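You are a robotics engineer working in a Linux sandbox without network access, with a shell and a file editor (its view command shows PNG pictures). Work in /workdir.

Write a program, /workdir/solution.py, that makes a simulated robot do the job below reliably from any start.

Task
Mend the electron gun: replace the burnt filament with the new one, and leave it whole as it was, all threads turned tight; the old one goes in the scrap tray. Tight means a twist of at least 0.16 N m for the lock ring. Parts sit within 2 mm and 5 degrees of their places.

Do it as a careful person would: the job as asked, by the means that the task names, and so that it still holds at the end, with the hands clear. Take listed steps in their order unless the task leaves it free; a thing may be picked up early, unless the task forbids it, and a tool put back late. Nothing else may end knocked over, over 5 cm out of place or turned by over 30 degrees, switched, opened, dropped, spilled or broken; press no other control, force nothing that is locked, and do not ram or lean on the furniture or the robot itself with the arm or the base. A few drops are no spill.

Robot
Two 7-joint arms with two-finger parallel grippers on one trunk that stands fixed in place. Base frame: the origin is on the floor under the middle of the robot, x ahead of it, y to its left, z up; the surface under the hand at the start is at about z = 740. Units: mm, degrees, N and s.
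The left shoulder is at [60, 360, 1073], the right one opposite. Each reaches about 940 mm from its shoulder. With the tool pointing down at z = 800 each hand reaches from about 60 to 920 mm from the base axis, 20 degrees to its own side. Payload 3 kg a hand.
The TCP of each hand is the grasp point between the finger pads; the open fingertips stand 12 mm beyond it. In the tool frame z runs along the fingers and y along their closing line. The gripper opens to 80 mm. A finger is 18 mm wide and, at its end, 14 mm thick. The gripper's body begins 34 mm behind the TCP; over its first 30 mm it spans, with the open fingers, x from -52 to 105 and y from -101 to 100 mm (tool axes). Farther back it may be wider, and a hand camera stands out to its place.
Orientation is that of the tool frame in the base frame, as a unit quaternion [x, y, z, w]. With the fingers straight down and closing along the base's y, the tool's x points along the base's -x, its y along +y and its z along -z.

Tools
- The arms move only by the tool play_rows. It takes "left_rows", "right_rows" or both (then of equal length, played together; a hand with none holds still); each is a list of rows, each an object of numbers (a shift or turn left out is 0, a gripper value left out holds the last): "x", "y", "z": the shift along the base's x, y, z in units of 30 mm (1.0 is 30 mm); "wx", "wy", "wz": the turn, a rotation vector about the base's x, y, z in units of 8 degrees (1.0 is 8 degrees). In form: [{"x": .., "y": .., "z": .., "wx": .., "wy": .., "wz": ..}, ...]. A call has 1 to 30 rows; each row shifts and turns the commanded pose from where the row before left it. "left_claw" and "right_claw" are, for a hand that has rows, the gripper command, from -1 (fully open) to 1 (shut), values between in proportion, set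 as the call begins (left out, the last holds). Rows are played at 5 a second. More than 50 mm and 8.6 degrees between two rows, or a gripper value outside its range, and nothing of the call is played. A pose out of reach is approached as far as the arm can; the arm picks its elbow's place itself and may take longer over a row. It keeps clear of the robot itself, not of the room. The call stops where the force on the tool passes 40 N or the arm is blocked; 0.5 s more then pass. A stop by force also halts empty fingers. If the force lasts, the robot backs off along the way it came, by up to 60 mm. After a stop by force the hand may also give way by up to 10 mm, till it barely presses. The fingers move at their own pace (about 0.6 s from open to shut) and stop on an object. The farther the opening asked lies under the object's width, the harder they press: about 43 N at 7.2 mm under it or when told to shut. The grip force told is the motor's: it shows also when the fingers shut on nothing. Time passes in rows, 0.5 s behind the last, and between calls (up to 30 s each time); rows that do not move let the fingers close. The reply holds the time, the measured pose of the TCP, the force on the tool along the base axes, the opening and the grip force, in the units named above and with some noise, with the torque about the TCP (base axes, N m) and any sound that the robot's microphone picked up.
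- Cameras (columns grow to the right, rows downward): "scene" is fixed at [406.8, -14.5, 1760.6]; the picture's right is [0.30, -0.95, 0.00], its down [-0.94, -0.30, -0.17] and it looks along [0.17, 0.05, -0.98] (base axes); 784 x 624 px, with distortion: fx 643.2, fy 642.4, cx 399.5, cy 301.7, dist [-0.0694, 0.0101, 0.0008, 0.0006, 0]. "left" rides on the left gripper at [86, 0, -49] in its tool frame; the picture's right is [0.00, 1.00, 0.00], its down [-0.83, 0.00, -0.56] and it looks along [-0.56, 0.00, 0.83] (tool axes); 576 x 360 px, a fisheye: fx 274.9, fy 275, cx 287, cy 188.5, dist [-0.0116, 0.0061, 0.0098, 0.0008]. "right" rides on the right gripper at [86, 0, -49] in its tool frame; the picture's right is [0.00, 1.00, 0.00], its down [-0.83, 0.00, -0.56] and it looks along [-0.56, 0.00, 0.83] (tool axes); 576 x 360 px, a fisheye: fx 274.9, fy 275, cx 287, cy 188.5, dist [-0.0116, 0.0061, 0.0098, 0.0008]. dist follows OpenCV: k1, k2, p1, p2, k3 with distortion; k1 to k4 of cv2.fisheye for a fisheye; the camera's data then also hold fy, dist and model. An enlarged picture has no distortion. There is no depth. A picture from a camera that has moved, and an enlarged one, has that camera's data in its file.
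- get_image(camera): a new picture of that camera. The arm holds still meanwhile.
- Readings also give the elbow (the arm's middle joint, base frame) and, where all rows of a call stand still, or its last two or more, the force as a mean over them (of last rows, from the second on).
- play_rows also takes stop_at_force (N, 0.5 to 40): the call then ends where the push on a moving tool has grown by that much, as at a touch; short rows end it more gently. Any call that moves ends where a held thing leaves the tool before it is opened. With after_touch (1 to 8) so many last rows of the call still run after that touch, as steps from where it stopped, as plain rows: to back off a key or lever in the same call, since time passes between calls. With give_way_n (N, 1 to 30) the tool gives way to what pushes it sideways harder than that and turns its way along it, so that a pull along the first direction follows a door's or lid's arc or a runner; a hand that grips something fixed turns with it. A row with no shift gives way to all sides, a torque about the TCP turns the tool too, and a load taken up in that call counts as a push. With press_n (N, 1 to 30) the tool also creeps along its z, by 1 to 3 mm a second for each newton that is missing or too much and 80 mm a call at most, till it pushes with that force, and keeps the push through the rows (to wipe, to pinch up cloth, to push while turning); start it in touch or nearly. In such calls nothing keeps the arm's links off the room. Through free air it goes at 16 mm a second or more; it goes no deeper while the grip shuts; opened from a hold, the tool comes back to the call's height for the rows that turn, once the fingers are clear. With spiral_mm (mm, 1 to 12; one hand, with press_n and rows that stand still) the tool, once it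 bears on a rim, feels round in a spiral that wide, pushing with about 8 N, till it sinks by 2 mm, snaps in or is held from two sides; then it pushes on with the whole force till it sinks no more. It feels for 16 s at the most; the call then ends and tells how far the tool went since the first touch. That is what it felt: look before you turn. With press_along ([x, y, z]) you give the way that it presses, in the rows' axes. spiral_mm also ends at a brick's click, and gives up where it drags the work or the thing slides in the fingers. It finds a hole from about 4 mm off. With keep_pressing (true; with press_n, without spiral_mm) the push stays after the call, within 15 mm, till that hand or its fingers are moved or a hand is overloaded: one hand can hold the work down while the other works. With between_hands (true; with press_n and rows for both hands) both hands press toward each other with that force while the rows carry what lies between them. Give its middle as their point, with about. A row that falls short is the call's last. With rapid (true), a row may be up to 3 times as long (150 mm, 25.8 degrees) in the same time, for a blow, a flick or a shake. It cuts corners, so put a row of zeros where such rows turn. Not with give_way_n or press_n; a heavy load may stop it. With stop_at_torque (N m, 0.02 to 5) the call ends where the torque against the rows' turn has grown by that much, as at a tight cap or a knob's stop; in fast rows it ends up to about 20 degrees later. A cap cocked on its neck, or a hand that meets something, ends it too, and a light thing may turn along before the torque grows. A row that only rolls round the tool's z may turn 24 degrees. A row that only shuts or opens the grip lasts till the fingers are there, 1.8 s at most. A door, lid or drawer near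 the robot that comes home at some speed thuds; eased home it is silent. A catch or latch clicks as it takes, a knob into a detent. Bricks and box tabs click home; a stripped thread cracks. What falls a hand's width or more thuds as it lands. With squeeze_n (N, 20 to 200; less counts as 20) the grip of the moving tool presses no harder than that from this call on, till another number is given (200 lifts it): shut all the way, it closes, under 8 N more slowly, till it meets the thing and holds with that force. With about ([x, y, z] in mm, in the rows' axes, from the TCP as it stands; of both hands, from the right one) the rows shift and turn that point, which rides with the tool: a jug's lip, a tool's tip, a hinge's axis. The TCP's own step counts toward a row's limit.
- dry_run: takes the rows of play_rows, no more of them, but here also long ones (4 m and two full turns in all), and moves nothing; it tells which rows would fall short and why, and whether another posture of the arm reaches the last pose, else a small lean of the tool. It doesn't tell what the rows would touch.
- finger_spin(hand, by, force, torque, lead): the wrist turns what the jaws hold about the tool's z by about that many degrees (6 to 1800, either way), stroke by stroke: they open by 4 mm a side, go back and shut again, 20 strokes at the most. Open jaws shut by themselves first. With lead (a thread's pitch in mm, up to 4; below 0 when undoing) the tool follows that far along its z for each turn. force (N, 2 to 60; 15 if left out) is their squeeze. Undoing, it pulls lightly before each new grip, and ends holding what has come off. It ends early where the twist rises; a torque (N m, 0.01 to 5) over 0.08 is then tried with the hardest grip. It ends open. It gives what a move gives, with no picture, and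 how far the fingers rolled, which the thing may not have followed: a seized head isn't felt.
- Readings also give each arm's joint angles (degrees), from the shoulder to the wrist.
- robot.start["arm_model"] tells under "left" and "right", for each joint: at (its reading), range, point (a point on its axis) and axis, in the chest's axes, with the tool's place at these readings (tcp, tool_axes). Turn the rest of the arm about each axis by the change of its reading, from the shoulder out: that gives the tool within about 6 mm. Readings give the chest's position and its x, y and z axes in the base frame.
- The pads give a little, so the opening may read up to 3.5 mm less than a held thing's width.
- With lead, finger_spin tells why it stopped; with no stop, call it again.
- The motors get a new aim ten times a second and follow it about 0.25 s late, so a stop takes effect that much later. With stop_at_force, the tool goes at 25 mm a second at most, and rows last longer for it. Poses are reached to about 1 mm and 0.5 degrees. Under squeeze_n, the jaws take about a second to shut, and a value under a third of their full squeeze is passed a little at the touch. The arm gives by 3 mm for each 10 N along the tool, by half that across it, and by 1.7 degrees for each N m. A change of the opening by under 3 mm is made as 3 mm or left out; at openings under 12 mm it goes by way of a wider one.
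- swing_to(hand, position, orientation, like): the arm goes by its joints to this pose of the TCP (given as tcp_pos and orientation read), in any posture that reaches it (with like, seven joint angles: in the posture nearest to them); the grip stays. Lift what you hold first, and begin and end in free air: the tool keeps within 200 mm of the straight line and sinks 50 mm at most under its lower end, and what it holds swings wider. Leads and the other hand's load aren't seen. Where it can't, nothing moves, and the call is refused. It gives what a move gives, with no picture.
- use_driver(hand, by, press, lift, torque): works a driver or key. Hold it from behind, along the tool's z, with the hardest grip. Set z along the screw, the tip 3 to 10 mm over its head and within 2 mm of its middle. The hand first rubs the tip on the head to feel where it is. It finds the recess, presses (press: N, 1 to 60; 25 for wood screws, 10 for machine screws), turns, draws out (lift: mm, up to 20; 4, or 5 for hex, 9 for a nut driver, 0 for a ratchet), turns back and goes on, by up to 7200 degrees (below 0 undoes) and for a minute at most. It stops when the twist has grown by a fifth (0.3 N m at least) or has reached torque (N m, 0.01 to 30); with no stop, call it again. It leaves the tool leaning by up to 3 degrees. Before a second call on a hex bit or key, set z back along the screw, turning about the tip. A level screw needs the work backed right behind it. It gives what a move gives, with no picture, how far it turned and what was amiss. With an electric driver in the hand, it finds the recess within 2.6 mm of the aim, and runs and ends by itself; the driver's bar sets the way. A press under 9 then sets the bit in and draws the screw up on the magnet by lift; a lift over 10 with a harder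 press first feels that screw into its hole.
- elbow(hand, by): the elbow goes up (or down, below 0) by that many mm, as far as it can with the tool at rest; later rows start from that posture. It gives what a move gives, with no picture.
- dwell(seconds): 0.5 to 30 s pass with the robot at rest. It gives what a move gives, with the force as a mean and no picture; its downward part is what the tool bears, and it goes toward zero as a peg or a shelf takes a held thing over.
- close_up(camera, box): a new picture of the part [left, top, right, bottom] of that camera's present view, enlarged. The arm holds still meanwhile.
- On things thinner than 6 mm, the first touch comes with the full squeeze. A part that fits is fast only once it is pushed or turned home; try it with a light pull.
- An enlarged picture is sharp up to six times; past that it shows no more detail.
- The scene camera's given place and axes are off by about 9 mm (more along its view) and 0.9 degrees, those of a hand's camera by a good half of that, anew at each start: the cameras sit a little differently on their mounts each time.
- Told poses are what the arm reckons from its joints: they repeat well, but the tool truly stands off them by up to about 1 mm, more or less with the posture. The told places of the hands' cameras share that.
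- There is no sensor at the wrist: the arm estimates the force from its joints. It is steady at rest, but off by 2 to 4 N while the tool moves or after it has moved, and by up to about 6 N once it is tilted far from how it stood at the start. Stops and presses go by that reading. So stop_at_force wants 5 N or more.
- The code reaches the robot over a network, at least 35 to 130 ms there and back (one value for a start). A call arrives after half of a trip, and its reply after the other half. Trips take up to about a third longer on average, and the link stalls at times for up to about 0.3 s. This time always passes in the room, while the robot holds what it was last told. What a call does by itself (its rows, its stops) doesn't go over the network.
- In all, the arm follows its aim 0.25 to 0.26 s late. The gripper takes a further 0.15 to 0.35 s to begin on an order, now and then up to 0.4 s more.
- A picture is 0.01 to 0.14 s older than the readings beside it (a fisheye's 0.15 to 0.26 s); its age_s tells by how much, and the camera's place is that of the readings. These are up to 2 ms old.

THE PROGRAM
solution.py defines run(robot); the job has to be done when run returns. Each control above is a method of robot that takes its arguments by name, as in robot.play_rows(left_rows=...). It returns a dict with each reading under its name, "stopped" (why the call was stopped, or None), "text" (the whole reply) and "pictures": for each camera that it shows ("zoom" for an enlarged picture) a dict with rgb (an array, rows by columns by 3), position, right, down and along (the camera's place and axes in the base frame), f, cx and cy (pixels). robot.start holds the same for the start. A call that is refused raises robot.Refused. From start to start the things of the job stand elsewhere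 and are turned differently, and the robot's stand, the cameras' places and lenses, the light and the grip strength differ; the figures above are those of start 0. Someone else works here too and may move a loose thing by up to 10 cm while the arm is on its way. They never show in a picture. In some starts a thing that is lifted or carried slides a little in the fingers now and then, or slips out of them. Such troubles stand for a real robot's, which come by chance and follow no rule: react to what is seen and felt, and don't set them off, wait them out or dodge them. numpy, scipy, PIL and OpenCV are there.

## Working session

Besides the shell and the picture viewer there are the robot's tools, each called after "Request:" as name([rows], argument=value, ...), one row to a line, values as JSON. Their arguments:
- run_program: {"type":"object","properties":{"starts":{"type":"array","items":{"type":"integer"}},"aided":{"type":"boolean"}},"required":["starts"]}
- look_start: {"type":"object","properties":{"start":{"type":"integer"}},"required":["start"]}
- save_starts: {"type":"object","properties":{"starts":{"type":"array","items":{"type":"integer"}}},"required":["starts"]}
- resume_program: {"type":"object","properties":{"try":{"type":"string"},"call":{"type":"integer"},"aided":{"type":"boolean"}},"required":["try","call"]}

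Start 0 reads:
clock: 0.0
left_tcp_pos: [588.8, 276.0, 1120.0]
left_orientation: [0.0, 1.0, 0.0, 0.0]
left_force: [0.0, 0.0, 0.0]
left_ft_torque: [0.0, 0.0, 0.0]
left_gripper_width: 79.9
left_grasp_force: 0.1
left_joint angles: [4.2, -4.0, 4.7, 115.9, 0.4, 68.0, 8.7]
left_elbow: [119.1, 349.0, 1394.2]
right_tcp_pos: [563.1, -161.6, 1073.9]
right_orientation: [0.0, 1.0, 0.0, 0.0]
right_force: [-0.1, 0.2, -0.1]
right_ft_torque: [-0.01, -0.02, -0.05]
right_gripper_width: 79.9
right_grasp_force: 0.0
right_joint angles: [13.7, -1.2, 7.8, 119.6, 0.2, 61.7, 21.4]
right_elbow: [130.0, -330.9, 1391.0]
chest position: [-0.0, -0.1, 1072.9]
chest axes: [[1.0, 0.0, 0.0], [0.0, 1.0, 0.0], [0.0, 0.0, 1.0]]
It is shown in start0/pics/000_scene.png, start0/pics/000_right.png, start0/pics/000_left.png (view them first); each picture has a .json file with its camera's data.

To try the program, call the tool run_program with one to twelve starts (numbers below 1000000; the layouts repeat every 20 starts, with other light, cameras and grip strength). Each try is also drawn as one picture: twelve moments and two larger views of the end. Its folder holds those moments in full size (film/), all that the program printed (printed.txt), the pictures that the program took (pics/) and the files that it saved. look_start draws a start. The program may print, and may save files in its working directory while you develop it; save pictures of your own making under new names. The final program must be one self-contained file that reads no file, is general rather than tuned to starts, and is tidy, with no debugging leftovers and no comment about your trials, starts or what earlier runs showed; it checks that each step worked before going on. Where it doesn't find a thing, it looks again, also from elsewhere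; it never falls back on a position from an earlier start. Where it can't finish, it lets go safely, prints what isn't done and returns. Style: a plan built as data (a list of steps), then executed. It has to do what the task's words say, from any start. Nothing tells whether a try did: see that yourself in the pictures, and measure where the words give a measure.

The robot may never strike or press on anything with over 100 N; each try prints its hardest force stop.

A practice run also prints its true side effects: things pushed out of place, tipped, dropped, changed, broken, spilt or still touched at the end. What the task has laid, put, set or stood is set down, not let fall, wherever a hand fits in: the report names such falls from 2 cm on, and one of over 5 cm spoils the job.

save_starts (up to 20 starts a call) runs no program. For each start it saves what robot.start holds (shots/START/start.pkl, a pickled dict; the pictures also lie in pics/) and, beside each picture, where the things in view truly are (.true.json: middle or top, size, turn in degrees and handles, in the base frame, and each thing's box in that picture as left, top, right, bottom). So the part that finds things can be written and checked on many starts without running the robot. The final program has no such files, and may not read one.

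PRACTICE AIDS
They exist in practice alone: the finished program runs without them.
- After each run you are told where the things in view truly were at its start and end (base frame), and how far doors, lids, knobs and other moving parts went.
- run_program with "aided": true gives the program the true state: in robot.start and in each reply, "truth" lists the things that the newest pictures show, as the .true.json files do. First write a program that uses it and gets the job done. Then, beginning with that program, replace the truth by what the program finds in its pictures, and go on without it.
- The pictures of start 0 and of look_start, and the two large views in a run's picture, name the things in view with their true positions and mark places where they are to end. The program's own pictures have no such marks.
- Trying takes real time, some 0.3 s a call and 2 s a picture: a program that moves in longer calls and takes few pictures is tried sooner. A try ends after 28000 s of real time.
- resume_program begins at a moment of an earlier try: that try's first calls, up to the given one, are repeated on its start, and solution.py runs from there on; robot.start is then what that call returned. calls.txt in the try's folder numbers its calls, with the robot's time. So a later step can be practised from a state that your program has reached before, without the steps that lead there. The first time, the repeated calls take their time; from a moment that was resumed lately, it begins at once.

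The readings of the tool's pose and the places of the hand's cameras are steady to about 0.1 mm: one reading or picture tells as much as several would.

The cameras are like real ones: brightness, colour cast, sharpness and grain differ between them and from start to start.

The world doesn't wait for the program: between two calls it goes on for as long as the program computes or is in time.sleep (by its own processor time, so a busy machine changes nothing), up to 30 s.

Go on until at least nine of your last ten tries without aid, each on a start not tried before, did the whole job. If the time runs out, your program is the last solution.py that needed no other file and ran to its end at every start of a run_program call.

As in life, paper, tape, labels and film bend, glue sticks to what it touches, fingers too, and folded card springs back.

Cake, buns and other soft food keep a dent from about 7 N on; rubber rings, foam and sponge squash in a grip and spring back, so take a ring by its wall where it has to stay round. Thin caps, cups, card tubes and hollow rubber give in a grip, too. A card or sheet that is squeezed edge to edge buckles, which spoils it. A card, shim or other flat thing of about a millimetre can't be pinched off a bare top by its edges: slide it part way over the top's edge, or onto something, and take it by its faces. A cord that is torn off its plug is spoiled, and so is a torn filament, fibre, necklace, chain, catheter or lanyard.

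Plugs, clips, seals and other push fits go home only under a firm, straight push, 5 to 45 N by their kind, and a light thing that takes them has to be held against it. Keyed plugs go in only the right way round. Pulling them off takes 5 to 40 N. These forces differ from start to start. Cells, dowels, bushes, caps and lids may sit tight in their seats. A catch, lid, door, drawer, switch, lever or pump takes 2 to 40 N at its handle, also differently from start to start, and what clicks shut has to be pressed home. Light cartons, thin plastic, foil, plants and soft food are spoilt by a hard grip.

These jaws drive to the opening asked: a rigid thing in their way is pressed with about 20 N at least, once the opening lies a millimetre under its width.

```bash
cd /workdir; ls -laR . | head -50; cat start0/pics/*.json; python3 -c "import sys,cv2,scipy,numpy;print(sys.version,cv2.__version__,scipy.__version__,numpy.__version__)"; nproc; free -g
```

```text
.:
total 16
drwxr-xr-x  4 agent agent 4096 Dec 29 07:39 .
drwxr-xr-x 22 root  root  4096 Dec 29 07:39 ..
drwxr-xr-x  2 agent agent 4096 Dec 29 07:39 pics
drwxr-xr-x  3 agent agent 4096 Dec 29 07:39 start0

./pics:
total 8
drwxr-xr-x 2 agent agent 4096 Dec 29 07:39 .
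drwxr-xr-x 4 agent agent 4096 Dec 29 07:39 ..

./start0:
total 12
drwxr-xr-x 3 agent agent 4096 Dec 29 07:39 .
drwxr-xr-x 4 agent agent 4096 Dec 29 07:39 ..
drwxr-xr-x 2 agent agent 4096 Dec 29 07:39 pics

./start0/pics:
total 1340
drwxr-xr-x 2 agent agent   4096 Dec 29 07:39 .
drwxr-xr-x 3 agent agent   4096 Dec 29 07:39 ..
-rw-r--r-- 1 agent agent    266 Jan  1  1970 000_left.json
-rw-r--r-- 1 agent agent 325623 Jan  1  1970 000_left.png
-rw-r--r-- 1 agent agent    272 Jan  1  1970 000_right.json
-rw-r--r-- 1 agent agent 317363 Jan  1  1970 000_right.png
-rw-r--r-- 1 agent agent    274 Jan  1  1970 000_scene.json
-rw-r--r-- 1 agent agent 703831 Jan  1  1970 000_scene.png
{"position": [502.5, 275.7, 1168.7], "right": [-0.0, 1.0, -0.0008], "down": [0.8271, 0.0006, 0.562], "along": [0.562, -0.0006, -0.8271], "f": 274.9, "cx": 287.0, "cy": 188.5, "fy": 275.0, "dist": [-0.0116, 0.0061, 0.0098, 0.0008], "model": "fisheye", "age_s": 0.238}{"position": [477.2, -161.5, 1122.9], "right": [-0.0006, 1.0, -0.0004], "down": [0.8275, 0.0008, 0.5615], "along": [0.5615, -0.0001, -0.8275], "f": 274.9, "cx": 287.0, "cy": 188.5, "fy": 275.0, "dist": [-0.0116, 0.0061, 0.0098, 0.0008], "model": "fisheye", "age_s": 0.197}{"position": [406.8, -14.5, 1760.6], "right": [0.3001, -0.9539, 0.0], "down": [-0.9394, -0.2955, -0.1737], "along": [0.1657, 0.0521, -0.9848], "f": 643.2, "cx": 399.5, "cy": 301.7, "fy": 642.4, "dist": [-0.0694, 0.0101, 0.0008, 0.0006, 0], "model": "radial", "age_s": 0.037}3.13.15 (main, Aug  5 2026, 12:25:43) [GCC 15.3.0] 4.12.0 1.16.1 2.3.5
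2
               total        used        free      shared  buff/cache   available
Mem:               3           0           3           0           0           3
Swap:              0           0           0
```

View /workdir/start0/pics/000_scene.png

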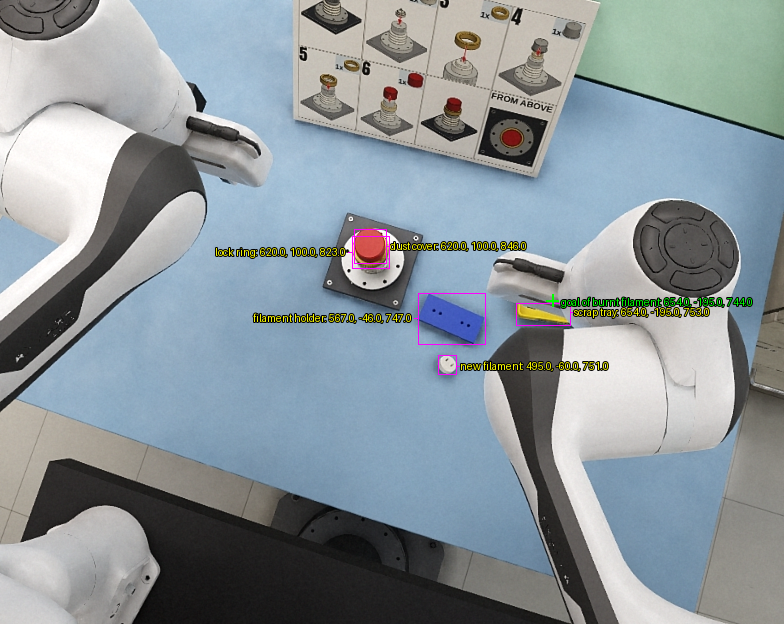

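View /workdir/start0/pics/000_right.png

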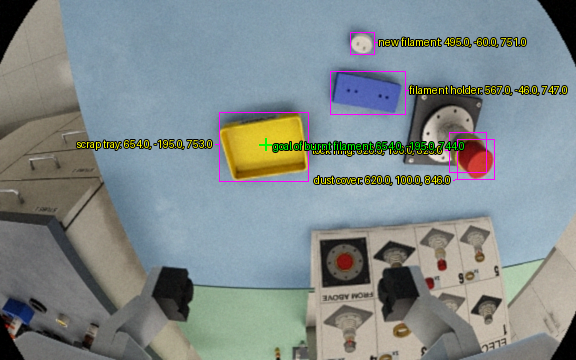

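View /workdir/start0/pics/000_left.png

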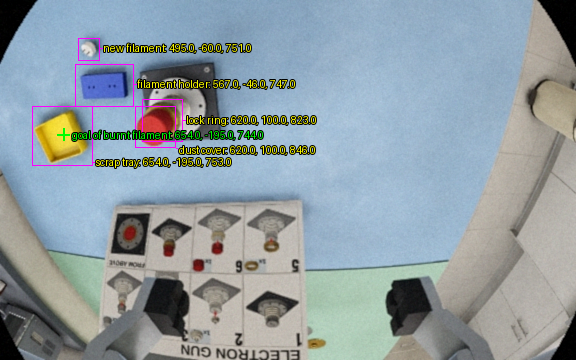

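Request:
save_starts(starts=[0,1,2,3,4,5,6,7,8,9,10,11,12,13,14,15,16,17,18,19])

```text
shots/0: start.pkl, pics/000_scene.true.json, pics/000_right.true.json, pics/000_left.true.json
shots/1: start.pkl, pics/000_scene.true.json, pics/000_right.true.json, pics/000_left.true.json
shots/2: start.pkl, pics/000_scene.true.json, pics/000_right.true.json, pics/000_left.true.json
shots/3: start.pkl, pics/000_scene.true.json, pics/000_right.true.json, pics/000_left.true.json
shots/4: start.pkl, pics/000_scene.true.json, pics/000_right.true.json, pics/000_left.true.json
shots/5: start.pkl, pics/000_scene.true.json, pics/000_right.true.json, pics/000_left.true.json
shots/6: start.pkl, pics/000_scene.true.json, pics/000_right.true.json, pics/000_left.true.json
shots/7: start.pkl, pics/000_scene.true.json, pics/000_right.true.json, pics/000_left.true.json
shots/8: start.pkl, pics/000_scene.true.json, pics/000_right.true.json, pics/000_left.true.json
shots/9: start.pkl, pics/000_scene.true.json, pics/000_right.true.json, pics/000_left.true.json
shots/10: start.pkl, pics/000_scene.true.json, pics/000_right.true.json, pics/000_left.true.json
shots/11: start.pkl, pics/000_scene.true.json, pics/000_right.true.json, pics/000_left.true.json
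shots/12: start.pkl, pics/000_scene.true.json, pics/000_right.true.json, pics/000_left.true.json
shots/13: start.pkl, pics/000_scene.true.json, pics/000_right.true.json, pics/000_left.true.json
shots/14: start.pkl, pics/000_scene.true.json, pics/000_right.true.json, pics/000_left.true.json
shots/15: start.pkl, pics/000_scene.true.json, pics/000_right.true.json, pics/000_left.true.json
shots/16: start.pkl, pics/000_scene.true.json, pics/000_right.true.json, pics/000_left.true.json
shots/17: start.pkl, pics/000_scene.true.json, pics/000_right.true.json, pics/000_left.true.json
shots/18: start.pkl, pics/000_scene.true.json, pics/000_right.true.json, pics/000_left.true.json
shots/19: start.pkl, pics/000_scene.true.json, pics/000_right.true.json, pics/000_left.true.json
```

```bash
cd /workdir; ls shots/0 shots/0/pics; cat shots/0/pics/000_scene.true.json; echo; cat shots/0/pics/000_right.true.json; echo; python3 -c "
import pickle
d=pickle.load(open('shots/0/start.pkl','rb'))
for k,v in d.items():
    if k=='pictures':
        for c,p in v.items(): print(c,{a:(b if a!='rgb' else b.shape) for a,b in p.items()})
    else: print(k,repr(v))
"
```

```text
shots/0:
pics
start.pkl

shots/0/pics:
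000_left.json
000_left.png
000_left.true.json
000_right.json
000_right.png
000_right.true.json
000_scene.json
000_scene.png
000_scene.true.json
{"time_s": 0.0, "things": [{"name": "new filament", "centre": [495.0, -60.0, 751.0], "size": [28.0, 28.0, 26.0], "yaw": 58.0, "tilt": 144, "foot_top_z": [732.0, 770.0], "box": [438, 355, 456, 374]}, {"name": "dust cover", "centre": [620.0, 100.0, 846.0], "size": [45.0, 45.0, 29.0], "yaw": -90.0, "tilt": 0, "foot_top_z": [831.0, 860.0], "box": [354, 229, 386, 263]}, {"name": "lock ring", "centre": [620.0, 100.0, 823.0], "size": [54.0, 54.0, 16.0], "yaw": -90.0, "tilt": 0, "foot_top_z": [815.0, 831.0], "box": [352, 236, 389, 268]}, {"name": "gun scrap", "top": [654.0, -195.0, 744.0], "size": [114.0, 84.0], "yaw": -81.0}, {"name": "scrap tray", "centre": [654.0, -195.0, 753.0], "size": [120.0, 90.0, 26.0], "yaw": -81.0, "tilt": 0, "foot_top_z": [740.0, 766.0], "box": [516, 303, 570, 325]}, {"name": "filament holder", "centre": [567.0, -46.0, 747.0], "size": [96.0, 44.0, 14.0], "yaw": -97.0, "tilt": 0, "foot_top_z": [740.0, 754.0], "box": [418, 293, 485, 344]}]}
{"time_s": 0.0, "things": [{"name": "new filament", "centre": [495.0, -60.0, 751.0], "size": [28.0, 28.0, 26.0], "yaw": 58.0, "tilt": 144, "foot_top_z": [732.0, 770.0], "box": [350, 32, 374, 54]}, {"name": "dust cover", "centre": [620.0, 100.0, 846.0], "size": [45.0, 45.0, 29.0], "yaw": -90.0, "tilt": 0, "foot_top_z": [831.0, 860.0], "box": [457, 139, 494, 179]}, {"name": "lock ring", "centre": [620.0, 100.0, 823.0], "size": [54.0, 54.0, 16.0], "yaw": -90.0, "tilt": 0, "foot_top_z": [815.0, 831.0], "box": [449, 132, 486, 172]}, {"name": "gun scrap", "top": [654.0, -195.0, 744.0], "size": [114.0, 84.0], "yaw": -81.0}, {"name": "scrap tray", "centre": [654.0, -195.0, 753.0], "size":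 [120.0, 90.0, 26.0], "yaw": -81.0, "tilt": 0, "foot_top_z": [740.0, 766.0], "box": [219, 112, 308, 181]}, {"name": "filament holder", "centre": [567.0, -46.0, 747.0], "size": [96.0, 44.0, 14.0], "yaw": -97.0, "tilt": 0, "foot_top_z": [740.0, 754.0], "box": [330, 71, 405, 114]}]}
stopped None
text 'clock: 0.0\nleft_tcp_pos: [588.8, 276.0, 1120.0]\nleft_orientation: [0.0, 1.0, 0.0, 0.0]\nleft_force: [0.0, 0.0, 0.0]\nleft_ft_torque: [0.0, 0.0, 0.0]\nleft_gripper_width: 79.9\nleft_grasp_force: 0.1\nleft_joint angles: [4.2, -4.0, 4.7, 115.9, 0.4, 68.0, 8.7]\nleft_elbow: [119.1, 349.0, 1394.2]\nright_tcp_pos: [563.1, -161.6, 1073.9]\nright_orientation: [0.0, 1.0, 0.0, 0.0]\nright_force: [-0.1, 0.2, -0.1]\nright_ft_torque: [-0.01, -0.02, -0.05]\nright_gripper_width: 79.9\nright_grasp_force: 0.0\nright_joint angles: [13.7, -1.2, 7.8, 119.6, 0.2, 61.7, 21.4]\nright_elbow: [130.0, -330.9, 1391.0]\nchest position: [-0.0, -0.1, 1072.9]\nchest axes: [[1.0, 0.0, 0.0], [0.0, 1.0, 0.0], [0.0, 0.0, 1.0]]'
clock 0.0
left_tcp_pos [588.8, 276.0, 1120.0]
left_orientation [0.0, 1.0, 0.0, 0.0]
left_force [0.0, 0.0, 0.0]
left_ft_torque [0.0, 0.0, 0.0]
left_gripper_width 79.9
left_grasp_force 0.1
left_joint angles [4.2, -4.0, 4.7, 115.9, 0.4, 68.0, 8.7]
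left_elbow [119.1, 349.0, 1394.2]
right_tcp_pos [563.1, -161.6, 1073.9]
right_orientation [0.0, 1.0, 0.0, 0.0]
right_force [-0.1, 0.2, -0.1]
right_ft_torque [-0.01, -0.02, -0.05]
right_gripper_width 79.9
right_grasp_force 0.0
right_joint angles [13.7, -1.2, 7.8, 119.6, 0.2, 61.7, 21.4]
right_elbow [130.0, -330.9, 1391.0]
chest position [-0.0, -0.1, 1072.9]
chest axes [[1.0, 0.0, 0.0], [0.0, 1.0, 0.0], [0.0, 0.0, 1.0]]
scene {'position': array([ 406.8,  -14.5, 1760.6]), 'right': array([ 0.3001, -0.9539,  0.    ]), 'down': array([-0.9394, -0.2955, -0.1737]), 'along': array([ 0.1657,  0.0521, -0.9848]), 'f': 643.2, 'cx': 399.5, 'cy': 301.7, 'fy': 642.4, 'dist': array([-0.0694,  0.0101,  0.0008,  0.0006,  0.    ]), 'model': 'radial', 'age_s': 0.037, 'rgb': (624, 784, 3)}
right {'position': array([ 477.2, -161.5, 1122.9]), 'right': array([-6.e-04,  1.e+00, -4.e-04]), 'down': array([8.275e-01, 8.000e-04, 5.615e-01]), 'along': array([ 5.615e-01, -1.000e-04, -8.275e-01]), 'f': 274.9, 'cx': 287.0, 'cy': 188.5, 'fy': 275.0, 'dist': array([-0.0116,  0.0061,  0.0098,  0.0008]), 'model': 'fisheye', 'age_s': 0.197, 'rgb': (360, 576, 3)}
left {'position': array([ 502.5,  275.7, 1168.7]), 'right': array([-0.e+00,  1.e+00, -8.e-04]), 'down': array([8.271e-01, 6.000e-04, 5.620e-01]), 'along': array([ 5.620e-01, -6.000e-04, -8.271e-01]), 'f': 274.9, 'cx': 287.0, 'cy': 188.5, 'fy': 275.0, 'dist': array([-0.0116,  0.0061,  0.0098,  0.0008]), 'model': 'fisheye', 'age_s': 0.238, 'rgb': (360, 576, 3)}
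arm_model {'left': {'at': [4.22, -4.02, 4.67, 115.94, 0.38, 68.04, 8.7], 'range': [[-164.0, 164.0], [-99.0, 99.0], [-164.0, 164.0], [6.0, 174.0], [-164.0, 164.0], [-33.0, 179.0], [-209.0, 119.0]], 'point': [[60.0, 360.0, 0.0], [60.0, 360.0, 0.0], [37.9, 361.6, 315.2], [119.2, 348.9, 321.0], [501.6, 289.5, 254.1], [501.6, 289.5, 254.1], [588.7, 276.1, 147.2]], 'axis': [[0.0, 0.0, -1.0], [0.0736, 0.9973, 0.0], [0.07, -0.0052, -0.9975], [0.1544, 0.988, 0.0057], [-0.9169, 0.1411, 0.3735], [0.1519, 0.9884, -0.0004], [-0.0004, 0.0005, 1.0]], 'slides': [False, False, False, False, False, False, False], 'tcp': [588.7, 276.0, 47.2], 'tool_axes': [[-1.0, 0.0007, -0.0004], [0.0007, 1.0, -0.0005], [0.0004, -0.0005, -1.0]]}, 'right': {'at': [13.68, -1.24, 7.81, 119.58, 0.19, 61.67, 21.38], 'range': [[-164.0, 164.0], [-99.0, 99.0], [-164.0, 164.0], [6.0, 174.0], [-164.0, 164.0], [-33.0, 179.0], [-209.0, 119.0]], 'point': [[60.0, -360.0, 0.0], [60.0, -360.0, 0.0], [53.3, -361.6, 315.9], [130.1, -331.4, 317.7], [481.1, -193.6, 207.9], [481.1, -193.6, 207.9], [563.1, -161.5, 100.9]], 'axis': [[0.0, 0.0, 1.0], [-0.2364, 0.9716, 0.0], [-0.021, -0.0051, 0.9998], [-0.3662, 0.9305, -0.0029], [0.8194, 0.3209, -0.4749], [-0.3647, 0.9311, -0.0001], [-0.0003, -0.0002, -1.0]], 'slides': [False, False, False, False, False, False, False], 'tcp': [563.0, -161.6, 0.9], 'tool_axes': [[-1.0, -0.0002, 0.0003], [-0.0002, 1.0, -0.0002], [-0.0003, -0.0002, -1.0]]}}
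```

```bash
cd /workdir; mkdir -p tmp; python3 -c "
import cv2,numpy as np
for k in range(0,20,6):
    ims=[cv2.imread(f'shots/{i}/pics/000_scene.png') for i in range(k,min(k+6,20))]
    ims=[cv2.resize(i,(784,624)) for i in ims]
    while len(ims)<6: ims.append(ims[0]*0)
    cv2.imwrite(f'tmp/sc{k}.png',np.vstack([np.hstack(ims[:3]),np.hstack(ims[3:])]))
"
```

```text
(no output)
```

View /workdir/tmp/sc0.png

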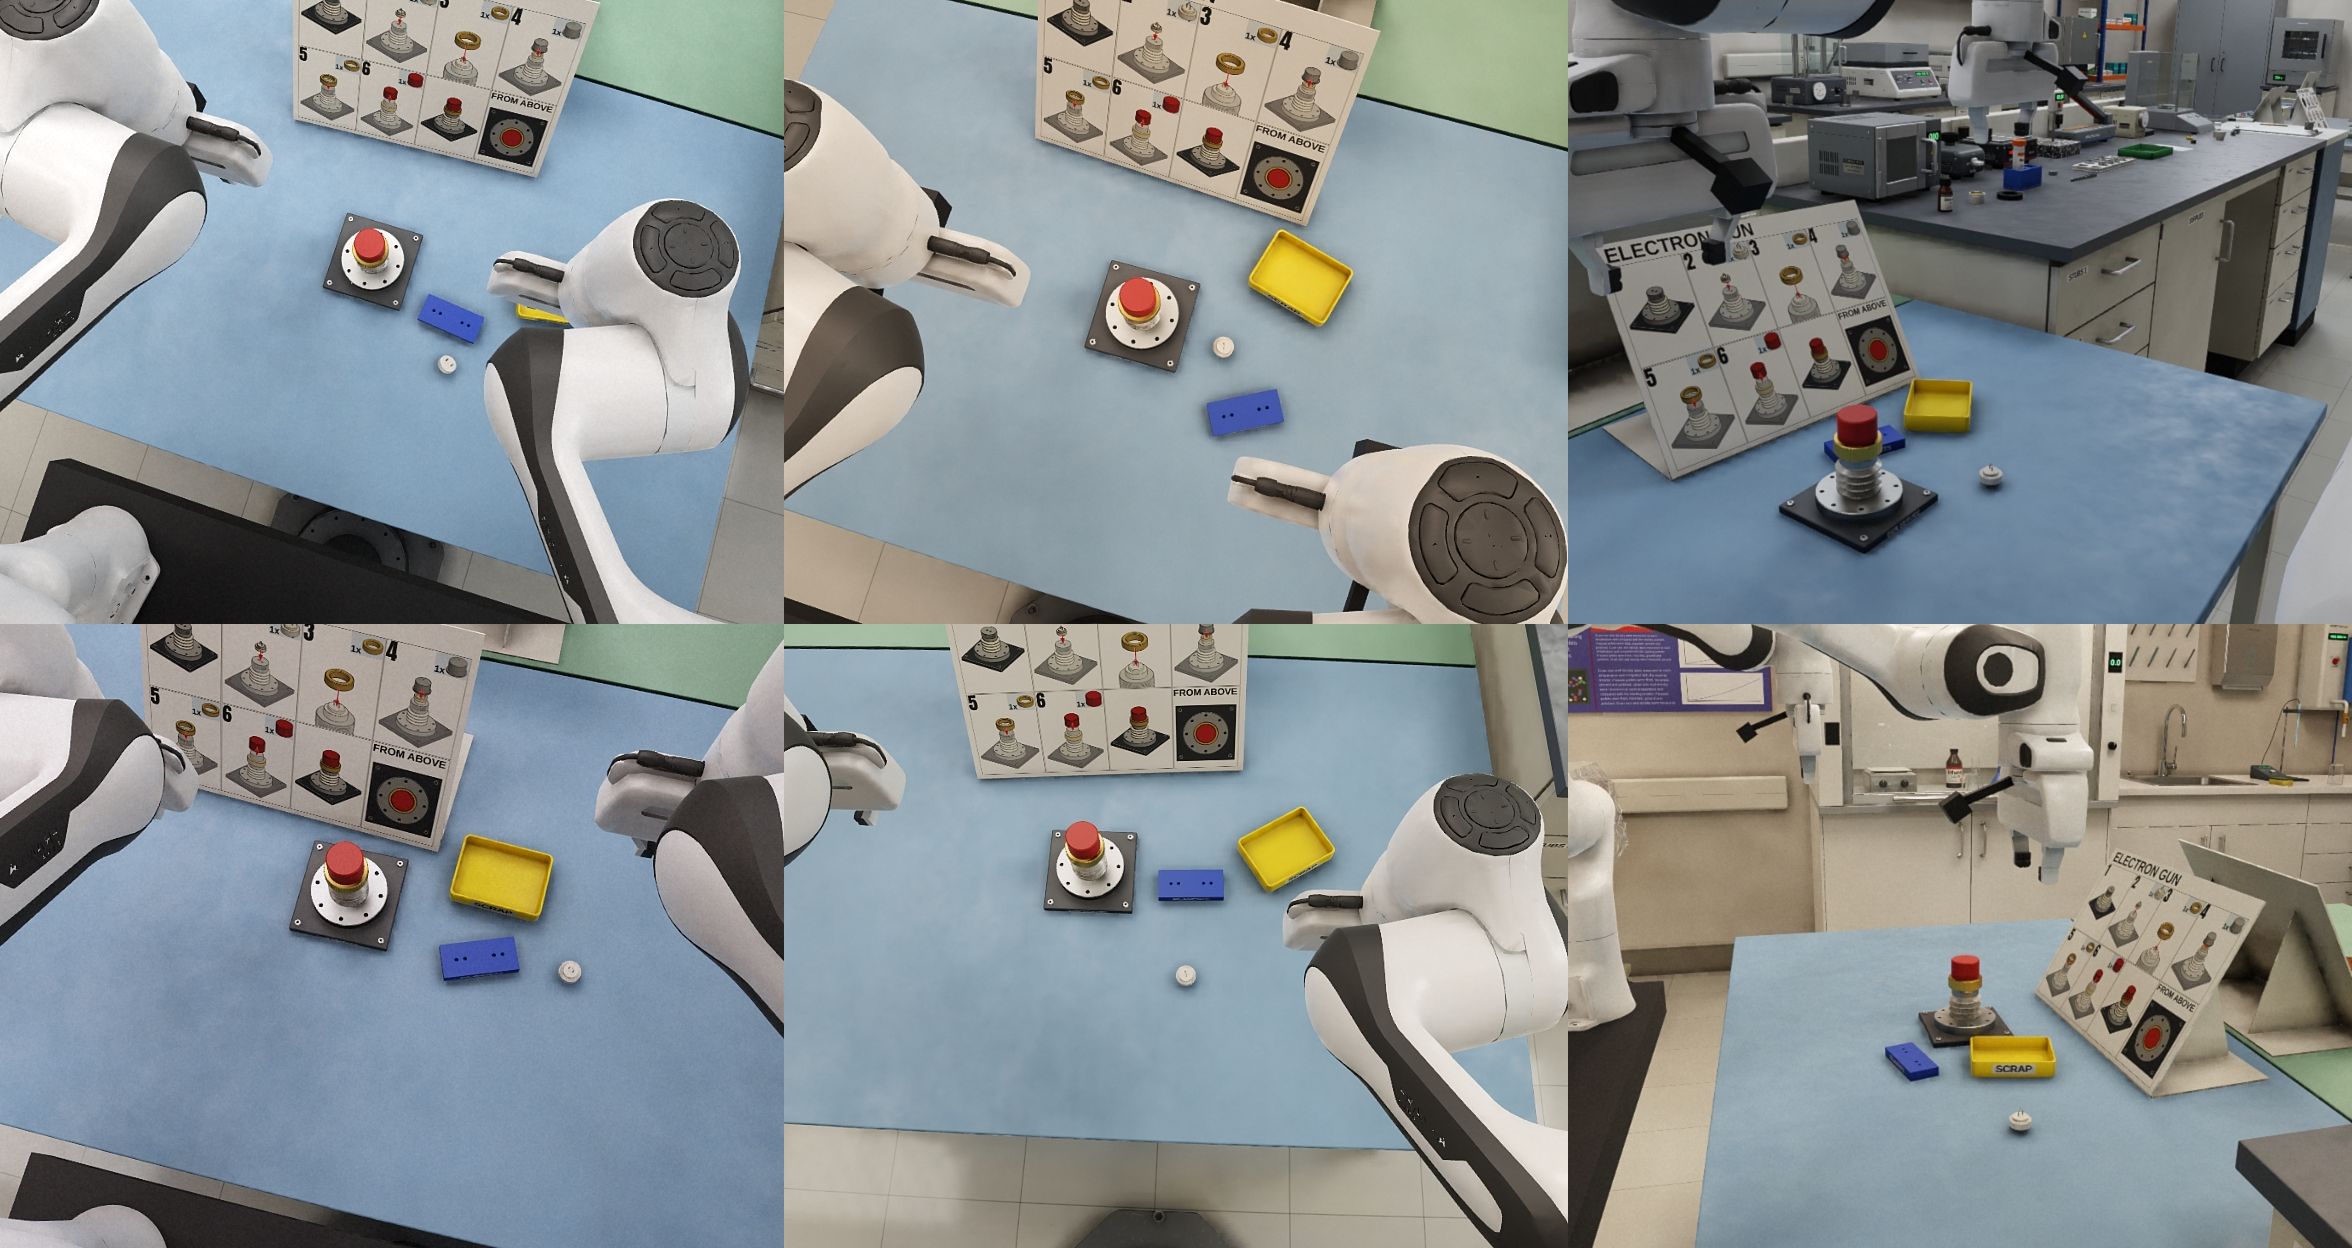

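```bash
cd /workdir; python3 -c "
import json,pickle
for i in range(20):
    T={}
    for c in ['scene','left','right']:
        for t in json.load(open(f'shots/{i}/pics/000_{c}.true.json'))['things']:
            T.setdefault(t['name'],(t,[]))[1].append(c[0])
    d=pickle.load(open(f'shots/{i}/start.pkl','rb'))
    print(i,'L',d['left_tcp_pos'],'R',d['right_tcp_pos'],d['chest position'],d['pictures']['scene']['position'])
    for n,(t,c) in T.items():
        if n=='gun scrap': continue
        print('    ',n,t.get('centre',t.get('top')),t['size'],t['yaw'],t.get('tilt'),''.join(c))
"
```

```text
0 L [588.8, 276.0, 1120.0] R [563.1, -161.6, 1073.9] [-0.0, -0.1, 1072.9] [ 406.8  -14.5 1760.6]
     new filament [495.0, -60.0, 751.0] [28.0, 28.0, 26.0] 58.0 144 slr
     dust cover [620.0, 100.0, 846.0] [45.0, 45.0, 29.0] -90.0 0 slr
     lock ring [620.0, 100.0, 823.0] [54.0, 54.0, 16.0] -90.0 0 slr
     scrap tray [654.0, -195.0, 753.0] [120.0, 90.0, 26.0] -81.0 0 slr
     filament holder [567.0, -46.0, 747.0] [96.0, 44.0, 14.0] -97.0 0 slr
1 L [584.6, 201.9, 1099.3] R [482.3, -202.0, 1115.6] [-0.2, -0.1, 1072.8] [ 466.3  -67.  1726.3]
     new filament [655.0, -68.0, 753.0] [28.0, 28.0, 26.0] 14.0 0 slr
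     dust cover [670.0, 50.0, 846.0] [45.0, 45.0, 29.0] -90.0 0 slr
     lock ring [670.0, 50.0, 823.0] [54.0, 54.0, 16.0] -90.0 0 slr
     filament holder [578.0, -119.0, 747.0] [96.0, 44.0, 14.0] -63.0 0 slr
2 L [572.5, 353.9, 1098.5] R [625.9, -192.1, 1142.6] [0.1, 0.1, 1072.9] [  82.   703.  1254.4]
     new filament [526.0, -31.0, 753.0] [28.0, 28.0, 26.0] 149.0 0 slr
     dust cover [620.0, 100.0, 846.0] [45.0, 45.0, 29.0] -90.0 0 slr
     lock ring [620.0, 100.0, 823.0] [54.0, 54.0, 16.0] -90.0 0 slr
     scrap tray [689.0, -146.0, 753.0] [120.0, 90.0, 26.0] -58.0 0 slr
     filament holder [704.0, -3.0, 747.0] [96.0, 44.0, 14.0] -112.0 0 slr
3 L [500.5, 404.9, 1048.6] R [528.6, -133.7, 1119.3] [0.0, 0.0, 1073.1] [ 206.5   55.9 1726.5]
     new filament [527.0, -97.0, 753.0] [28.0, 28.0, 26.0] 58.0 0 slr
     dust cover [570.0, 200.0, 846.0] [45.0, 45.0, 29.0] -90.0 0 slr
     lock ring [570.0, 200.0, 823.0] [54.0, 54.0, 16.0] -90.0 0 slr
     leaflet [765.0, 304.0, 873.0] [420.0, 193.0, 265.0] -93.0 0 slr
     filament holder [521.0, 18.0, 747.0] [96.0, 44.0, 14.0] -70.0 0 slr
     scrap tray [634.0, 11.0, 753.0] [120.0, 90.0, 26.0] -93.0 0 slr
4 L [598.5, 307.4, 1129.3] R [514.1, -239.1, 1036.0] [-0.1, 0.0, 1072.9] [ 285.1  -45.3 1739.5]
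     new filament [560.0, -47.0, 753.0] [28.0, 28.0, 26.0] -161.0 0 slr
     dust cover [720.0, 100.0, 846.0] [45.0, 45.0, 29.0] -90.0 0 slr
     lock ring [720.0, 100.0, 823.0] [54.0, 54.0, 16.0] -90.0 0 slr
     scrap tray [763.0, -189.0, 753.0] [120.0, 90.0, 26.0] -57.0 0 slr
     filament holder [702.0, -49.0, 747.0] [96.0, 44.0, 14.0] -87.0 0 slr
5 L [442.4, 305.1, 1141.5] R [671.0, -177.6, 1076.6] [0.2, -0.2, 1073.0] [  389.4 -1034.9  1245.3]
     new filament [663.0, -177.0, 753.0] [28.0, 28.0, 26.0] 25.0 0 slr
     dust cover [670.0, 150.0, 846.0] [45.0, 45.0, 29.0] -90.0 0 slr
     lock ring [670.0, 150.0, 823.0] [54.0, 54.0, 16.0] -90.0 0 slr
     scrap tray [706.0, 6.0, 753.0] [120.0, 90.0, 26.0] -13.0 0 slr
     filament holder [562.0, 35.0, 747.0] [96.0, 44.0, 14.0] -76.0 0 slr
     leaflet [940.0, 78.0, 873.0] [420.0, 193.0, 265.0] -86.0 0 slr
6 L [511.0, 160.9, 1075.3] R [523.2, -263.1, 1105.1] [-0.3, 0.2, 1072.8] [ 360.3   85.7 1742.2]
     new filament [427.0, -126.0, 753.0] [28.0, 28.0, 26.0] -91.0 0 slr
     dust cover [570.0, 0.0, 846.0] [45.0, 45.0, 29.0] -90.0 0 slr
     lock ring [570.0, 0.0, 823.0] [54.0, 54.0, 16.0] -90.0 0 slr
     filament holder [535.0, -205.0, 747.0] [96.0, 44.0, 14.0] -90.0 0 slr
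     scrap tray [695.0, -143.0, 753.0] [120.0, 90.0, 26.0] 0.0 0 slr
7 L [562.0, 202.3, 1099.0] R [494.1, -247.5, 1123.0] [0.0, -0.0, 1073.0] [ 308.2  656.1 1503.2]
     new filament [517.0, -134.0, 753.0] [28.0, 28.0, 26.0] 5.0 43 slr
     dust cover [570.0, 100.0, 846.0] [45.0, 45.0, 29.0] -90.0 0 slr
     lock ring [570.0, 100.0, 823.0] [54.0, 54.0, 16.0] -90.0 0 slr
     leaflet [824.0, 171.0, 873.0] [420.0, 193.0, 265.0] -101.0 0 slr
     scrap tray [617.0, -191.0, 753.0] [120.0, 90.0, 26.0] -83.0 0 slr
     filament holder [522.0, -76.0, 747.0] [96.0, 44.0, 14.0] -90.0 0 slr
8 L [421.2, 305.3, 1036.8] R [500.1, -166.3, 1086.3] [0.0, 0.0, 1073.0] [ 331.2   13.  1694.8]
     new filament [535.0, 49.0, 753.0] [28.0, 28.0, 26.0] -13.0 0 slr
     dust cover [570.0, 150.0, 846.0] [45.0, 45.0, 29.0] -90.0 0 slr
     lock ring [570.0, 150.0, 823.0] [54.0, 54.0, 16.0] -90.0 0 slr
     filament holder [485.0, -73.0, 747.0] [96.0, 44.0, 14.0] -69.0 0 slr
     scrap tray [633.0, -42.0, 753.0] [120.0, 90.0, 26.0] 114.0 0 slr
9 L [647.2, 266.1, 1083.0] R [556.6, -342.6, 1133.4] [-0.1, 0.1, 1073.0] [ 139.2 -574.7 1452.8]
     new filament [607.0, -104.0, 753.0] [28.0, 28.0, 26.0] 143.0 0 slr
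     dust cover [620.0, 0.0, 846.0] [45.0, 45.0, 29.0] -90.0 0 slr
     lock ring [620.0, 0.0, 823.0] [54.0, 54.0, 16.0] -90.0 0 slr
     leaflet [852.0, 53.0, 873.0] [420.0, 193.0, 265.0] -87.0 0 slr
     filament holder [575.0, -248.0, 747.0] [96.0, 44.0, 14.0] -121.0 0 slr
     scrap tray [765.0, -261.0, 753.0] [120.0, 90.0, 26.0] -110.0 0 slr
10 L [493.1, 216.2, 1091.0] R [527.4, -180.8, 1071.5] [-0.0, -0.0, 1073.0] [ 389.7  102.7 1758.3]
     new filament [605.0, -54.0, 751.0] [28.0, 28.0, 26.0] 5.0 144 slr
     dust cover [720.0, 50.0, 846.0] [45.0, 45.0, 29.0] -90.0 0 slr
     lock ring [720.0, 50.0, 823.0] [54.0, 54.0, 16.0] -90.0 0 slr
     filament holder [648.0, -109.0, 747.0] [96.0, 44.0, 14.0] -129.0 0 slr
11 L [542.7, 185.1, 1084.2] R [603.0, -217.4, 1047.5] [-0.0, 0.0, 1073.0] [ 481.3   50.  1710. ]
     new filament [689.0, -199.0, 753.0] [28.0, 28.0, 26.0] -83.0 0 slr
     dust cover [670.0, 100.0, 846.0] [45.0, 45.0, 29.0] -90.0 0 slr
     lock ring [670.0, 100.0, 823.0] [54.0, 54.0, 16.0] -90.0 0 slr
     filament holder [603.0, -141.0, 747.0] [96.0, 44.0, 14.0] -68.0 0 slr
     scrap tray [793.0, -86.0, 753.0] [120.0, 90.0, 26.0] -86.0 0 slr
12 L [613.0, 307.2, 1085.9] R [667.9, -181.3, 1065.7] [-0.2, -0.0, 1073.1] [ 322.7   60.7 1754.7]
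     new filament [463.0, 97.0, 753.0] [28.0, 28.0, 26.0] 148.0 0 slr
     dust cover [570.0, 100.0, 846.0] [45.0, 45.0, 29.0] -90.0 0 slr
     lock ring [570.0, 100.0, 823.0] [54.0, 54.0, 16.0] -90.0 0 slr
     scrap tray [640.0, -85.0, 753.0] [120.0, 90.0, 26.0] -123.0 0 slr
     filament holder [512.0, -53.0, 747.0] [96.0, 44.0, 14.0] -101.0 0 slr
     leaflet [827.0, 74.0, 873.0] [420.0, 193.0, 265.0] -89.0 0 slr
13 L [648.0, 235.7, 1047.0] R [459.5, -277.1, 1076.3] [-0.1, 0.0, 1073.1] [ 195.3  606.2 1440. ]
     new filament [496.0, -149.0, 753.0] [28.0, 28.0, 26.0] 104.0 0 slr
     dust cover [570.0, 0.0, 846.0] [45.0, 45.0, 29.0] -90.0 0 slr
     lock ring [570.0, 0.0, 823.0] [54.0, 54.0, 16.0] -90.0 0 slr
     leaflet [815.0, 36.0, 873.0] [420.0, 193.0, 265.0] -88.0 0 slr
     filament holder [552.0, -191.0, 747.0] [96.0, 44.0, 14.0] -88.0 0 slr
     scrap tray [722.0, -254.0, 753.0] [120.0, 90.0, 26.0] -92.0 0 slr
14 L [578.2, 204.8, 1133.1] R [610.1, -208.3, 1053.4] [-0.2, -0.0, 1073.1] [ 367.4  778.2 1409.8]
     new filament [455.0, -168.0, 753.0] [28.0, 28.0, 26.0] -79.0 0 slr
     dust cover [570.0, 100.0, 846.0] [45.0, 45.0, 29.0] -90.0 0 slr
     lock ring [570.0, 100.0, 823.0] [54.0, 54.0, 16.0] -90.0 0 slr
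     scrap tray [620.0, -168.0, 753.0] [120.0, 90.0, 26.0] -128.0 0 slr
     filament holder [488.0, -27.0, 747.0] [96.0, 44.0, 14.0] -94.0 0 slr
     leaflet [822.0, 174.0, 873.0] [420.0, 193.0, 265.0] -102.0 0 slr
15 L [583.8, 378.0, 1126.9] R [513.8, -103.3, 1053.3] [-0.1, -0.0, 1072.9] [ 289.2   74.4 1769. ]
     new filament [484.0, 60.0, 753.0] [28.0, 28.0, 26.0] 11.0 44 slr
     dust cover [570.0, 200.0, 846.0] [45.0, 45.0, 29.0] -90.0 0 slr
     lock ring [570.0, 200.0, 823.0] [54.0, 54.0, 16.0] -90.0 0 slr
     filament holder [477.0, -1.0, 747.0] [96.0, 44.0, 14.0] -118.0 0 slr
     scrap tray [721.0, -42.0, 753.0] [120.0, 90.0, 26.0] -90.0 0 slr
     leaflet [840.0, 257.0, 873.0] [420.0, 193.0, 265.0] -81.0 0 slr
16 L [476.6, 383.3, 1075.9] R [651.1, -107.5, 1079.5] [0.1, 0.1, 1073.0] [ 422.5  876.8 1396.4]
     new filament [631.0, 66.0, 753.0] [28.0, 28.0, 26.0] -87.0 0 slr
     dust cover [620.0, 200.0, 846.0] [45.0, 45.0, 29.0] -90.0 0 slr
     lock ring [620.0, 200.0, 823.0] [54.0, 54.0, 16.0] -90.0 0 slr
     filament holder [562.0, -20.0, 747.0] [96.0, 44.0, 14.0] -88.0 0 slr
     scrap tray [765.0, -37.0, 753.0] [120.0, 90.0, 26.0] -83.0 0 slr
17 L [528.6, 345.1, 1036.0] R [628.1, -145.6, 1087.6] [-0.0, 0.2, 1072.9] [ 212.5   96.3 1735.6]
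     new filament [429.0, 64.0, 753.0] [28.0, 28.0, 26.0] 138.0 0 slr
     dust cover [570.0, 100.0, 846.0] [45.0, 45.0, 29.0] -90.0 0 slr
     lock ring [570.0, 100.0, 823.0] [54.0, 54.0, 16.0] -90.0 0 slr
     scrap tray [635.0, -85.0, 753.0] [120.0, 90.0, 26.0] -96.0 0 slr
     filament holder [492.0, -101.0, 747.0] [96.0, 44.0, 14.0] -83.0 0 slr
     leaflet [861.0, -3.0, 873.0] [420.0, 193.0, 265.0] -97.0 0 slr
18 L [481.4, 290.0, 1124.4] R [518.7, -144.3, 1128.2] [0.0, 0.1, 1073.0] [ 310.7  137.9 1734.4]
     new filament [581.0, -27.0, 753.0] [28.0, 28.0, 26.0] -45.0 0 slr
     dust cover [570.0, 100.0, 846.0] [45.0, 45.0, 29.0] -90.0 0 slr
     lock ring [570.0, 100.0, 823.0] [54.0, 54.0, 16.0] -90.0 0 slr
     filament holder [525.0, -135.0, 747.0] [96.0, 44.0, 14.0] -83.0 0 slr
     scrap tray [641.0, -144.0, 753.0] [120.0, 90.0, 26.0] -91.0 0 slr
     leaflet [797.0, 204.0, 873.0] [420.0, 193.0, 265.0] -83.0 0 slr
19 L [543.4, 275.6, 1124.6] R [592.1, -146.0, 1119.5] [0.1, 0.1, 1072.9] [ 159.1 1045.2 1729.3]
     new filament [398.0, -32.0, 753.0] [28.0, 28.0, 26.0] 36.0 0 slr
     dust cover [570.0, 100.0, 846.0] [45.0, 45.0, 29.0] -90.0 0 slr
     lock ring [570.0, 100.0, 823.0] [54.0, 54.0, 16.0] -90.0 0 slr
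     filament holder [555.0, -94.0, 747.0] [96.0, 44.0, 14.0] -78.0 0 slr
     scrap tray [731.0, -105.0, 753.0] [120.0, 90.0, 26.0] -71.0 0 slr
     leaflet [808.0, 223.0, 873.0] [420.0, 193.0, 265.0] -103.0 0 slr
```

```bash
cd /workdir; cat > lib0.py <<'EOF'
import numpy as np, cv2, pickle
from scipy.spatial.transform import Rotation as Rot
DOWN = Rot.from_quat([0,1,0,0])
def Rz(a): return Rot.from_euler('z',a,degrees=True)
def Ry(a): return Rot.from_euler('y',a,degrees=True)
def Rx(a): return Rot.from_euler('x',a,degrees=True)
class Bot:
    def __init__(s,robot):
        s.r=robot; s.last=robot.start; s.n=0
        s.cmd={h:(np.array(s.last[h+'_tcp_pos'],float),Rot.from_quat(s.last[h+'_orientation'])) for h in('left','right')}
    def pose(s,h): return np.array(s.last[h+'_tcp_pos'],float),Rot.from_quat(s.last[h+'_orientation'])
    def call(s,name,**k):
        s.last=getattr(s.r,name)(**k); return s.last
    def show(s,h,tag=''):
        l=s.last
        print(tag,'t',l['clock'],'p',l[h+'_tcp_pos'],'eul',np.round((Rot.from_quat(l[h+'_orientation'])*DOWN.inv()).as_rotvec(degrees=True),1),'F',l[h+'_force'],'T',l[h+'_ft_torque'],'w',l[h+'_gripper_width'],'g',l[h+'_grasp_force'],'stop',l['stopped'])
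        extra=[x for x in l['text'].split('\n') if not x.startswith(('left_','right_','chest','clock'))]
        if extra: print('    ',extra)
    def move(s,h,p=None,R=None,step=40,rstep=8,claw=None,hold=0,**k):
        p0,R0=s.pose(h)
        p=p0 if p is None else np.array(p,float); R=R0 if R is None else R
        d=p-p0; w=(R*R0.inv()).as_rotvec(degrees=True)
        n=max(1,int(np.ceil(max(np.linalg.norm(d)/step,np.linalg.norm(w)/rstep))))
        row=dict(zip(('x','y','z','wx','wy','wz'),map(float,np.r_[d/30/n,w/8/n])))
        rows=[row]*n+[{'x':0.0}]*hold
        while rows:
            a={h+'_rows':rows[:30]}; rows=rows[30:]
            if claw is not None: a[h+'_claw']=claw
            s.call('play_rows',**a,**k)
            if s.last['stopped']: break
        return s.last
    def grip(s,h,width,n=4,**k):
        return s.call('play_rows',**{h+'_rows':[{'x':0.0}]*n,h+'_claw':float(np.clip(1-width/40,-1,1))},**k)
    def save(s,name,pic):
        cv2.imwrite(name+'.png',pic['rgb'][...,::-1]); pickle.dump((pic,{k:v for k,v in s.last.items() if k!='pictures'}),open(name+'.pkl','wb'))
    def snap(s,cam,name):
        r=s.call('get_image',camera=cam); s.save(name,r['pictures'][cam]); return r['pictures'][cam]
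    def zoom(s,cam,box,name):
        r=s.call('close_up',camera=cam,box=[float(b) for b in box]); s.save(name,r['pictures']['zoom']); return r['pictures']['zoom']
def project(c,P):
    P=np.asarray(P,float); d=P-c['position']
    x,y,z=d@c['right'],d@c['down'],d@c['along']
    m=c.get('model'); fy=c.get('fy',c['f'])
    if m=='fisheye':
        r=np.hypot(x,y)+1e-12; t=np.arctan2(r,z); k=c['dist']
        td=t*(1+k[0]*t**2+k[1]*t**4+k[2]*t**6+k[3]*t**8); u,v=x/r*td,y/r*td
    else:
        u,v=x/z,y/z
        if m=='radial':
            k=c['dist']; r2=u*u+v*v; g=1+k[0]*r2+k[1]*r2**2+k[4]*r2**3
            u,v=u*g+2*k[2]*u*v+k[3]*(r2+2*u*u),v*g+k[2]*(r2+2*v*v)+2*k[3]*u*v
    return np.stack([c['f']*u+c['cx'],fy*v+c['cy']],-1)
CAMP=np.array([86,0,-49.]); CAMA=np.array([-0.5615,0,0.8275])
def campose(target,dist,R):
    return np.array(target,float)-R.apply(CAMA)*dist-R.apply(CAMP)
EOF
cat > ex1.py <<'EOF'
def run(robot):
    b=Bot(robot)
    print(robot.start['truth'])
    z=b.zoom('scene',[280,0,620,200],'leaf_scene')
    print({k:(v if k!='rgb' else v.shape) for k,v in z.items()})
    h='right'
    b.move('left',[450,450,1120]); print(b.last['text'], b.last.keys(), b.last['pictures'].keys())
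    R=Ry(-25)*DOWN
    b.move(h,campose([850,60,880],400,R),R); b.show(h)
    c=b.snap(h,'leaf_full')
    u=project(c,[850,60,880])
    b.zoom(h,[u[0]-170,u[1]-110,u[0]+170,u[1]+110],'leaf_z')
    b.zoom(h,[u[0]-160,u[1]-100,u[0]+0,u[1]+0],'leaf_a')
    b.zoom(h,[u[0]-0,u[1]-100,u[0]+160,u[1]+0],'leaf_b')
    b.zoom(h,[u[0]-160,u[1]-0,u[0]+0,u[1]+100],'leaf_c')
    b.zoom(h,[u[0]-0,u[1]-0,u[0]+160,u[1]+100],'leaf_d')
    for name,P,d,R in [('gun',[620,100,820],220,Ry(-20)*DOWN),('hold',[567,-46,750],200,DOWN),('fil',[495,-60,751],150,DOWN),('fil2',[495,-60,751],150,Rz(90)*DOWN)]:
        p=campose(P,d,R)
        b.move(h,p+[0,0,60],R); b.move(h,p,R); b.show(h,name)
        c=b.snap(h,name+'_full'); u=project(c,P)
        s=70 if name in('gun','hold') else 45
        z=b.zoom(h,[u[0]-s,u[1]-s,u[0]+s,u[1]+s],name+'_z')
        print({k:(v if k!='rgb' else v.shape) for k,v in z.items()})
        b.move(h,p+[0,0,60],R)
EOF
cat lib0.py ex1.py > solution.py
```

```text
(no output)
```

Request:
run_program(starts=[0], aided=true)

```text
start 0: the program crashed; ended at 0 s after 1 calls; force stops 0; side effects: none; picture: runs/002_start0/film.png
truly, at the start (base frame, mm): new filament middle [495.0, -60.0, 751.0], turned 58.0 degrees; dust cover middle [620.0, 100.0, 846.0], turned -90.0 degrees; lock ring middle [620.0, 100.0, 823.0], turned -90.0 degrees; gun scrap top [654.0, -195.0, 744.0], turned -81.0 degrees; scrap tray middle [654.0, -195.0, 753.0], turned -81.0 degrees; filament holder middle [567.0, -46.0, 747.0], turned -97.0 degrees
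truly, at the end (base frame, mm): new filament middle [495.0, -60.0, 751.0], turned 58.0 degrees; dust cover middle [620.0, 100.0, 846.0], turned -90.0 degrees; lock ring middle [620.0, 100.0, 823.0], turned -90.0 degrees; gun scrap top [654.0, -195.0, 744.0], turned -81.0 degrees; scrap tray middle [654.0, -195.0, 753.0], turned -81.0 degrees; filament holder middle [567.0, -46.0, 747.0], turned -97.0 degrees
[{'name': 'new filament', 'centre': [495.0, -60.0, 751.0], 'size': [28.0, 28.0, 26.0], 'yaw': 58.0, 'tilt': 144, 'foot_top_z': [732.0, 770.0]}, {'name': 'dust cover', 'centre': [620.0, 100.0, 846.0], 'size': [45.0, 45.0, 29.0], 'yaw': -90.0, 'tilt': 0, 'foot_top_z': [831.0, 860.0]}, {'name': 'lock ring', 'centre': [620.0, 100.0, 823.0], 'size': [54.0, 54.0, 16.0], 'yaw': -90.0, 'tilt': 0, 'foot_top_z': [815.0, 831.0]}, {'name': 'gun scrap', 'top': [654.0, -195.0, 744.0], 'size': [114.0, 84.0], 'yaw': -81.0}, {'name': 'scrap tray', 'centre': [654.0, -195.0, 753.0], 'size': [120.0, 90.0, 26.0], 'yaw': -81.0, 'tilt': 0, 'foot_top_z': [740.0, 766.0]}, {'name': 'filament holder', 'centre': [567.0, -46.0, 747.0], 'size': [96.0, 44.0, 14.0], 'yaw': -97.0, 'tilt': 0, 'foot_top_z': [740.0, 754.0]}]
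{'position': array([ 406.8,  -14.5, 1760.6]), 'right': array([ 0.3001, -0.9539,  0.    ]), 'down': array([-0.9394, -0.2955, -0.1737]), 'along': array([ 0.1657,  0.0521, -0.9848]), 'f': 1450.6, 'cx': 274.8, 'cy': 762.5, 'age_s': 0.027, 'rgb': (630, 784, 3)}
Traceback (most recent call last):
  File "solution.py", line 62, in run
    b.move('left',[450,450,1120]); print(b.last['text'], b.last.keys(), b.last['pictures'].keys())
    ~~~~~~^^^^^^^^^^^^^^^^^^^^^^^
  File "solution.py", line 20, in move
    p0,R0=s.pose(h)
          ~~~~~~^^^
  File "solution.py", line 11, in pose
    def pose(s,h): return np.array(s.last[h+'_tcp_pos'],float),Rot.from_quat(s.last[h+'_orientation'])
                                   ~~~~~~^^^^^^^^^^^^^^
KeyError: 'left_tcp_pos'
```

```bash
cd /workdir; python3 - <<'EOF'
s=open('lib0.py').read()
s=s.replace("s.last=getattr(s.r,name)(**k); return s.last","r=getattr(s.r,name)(**k); s.last={**s.last,**r}; return r")
open('lib0.py','w').write(s)
EOF
sed -i "s/    print(robot.start\['truth'\])//" ex1.py; cat lib0.py ex1.py > solution.py
```

```text
(no output)
```

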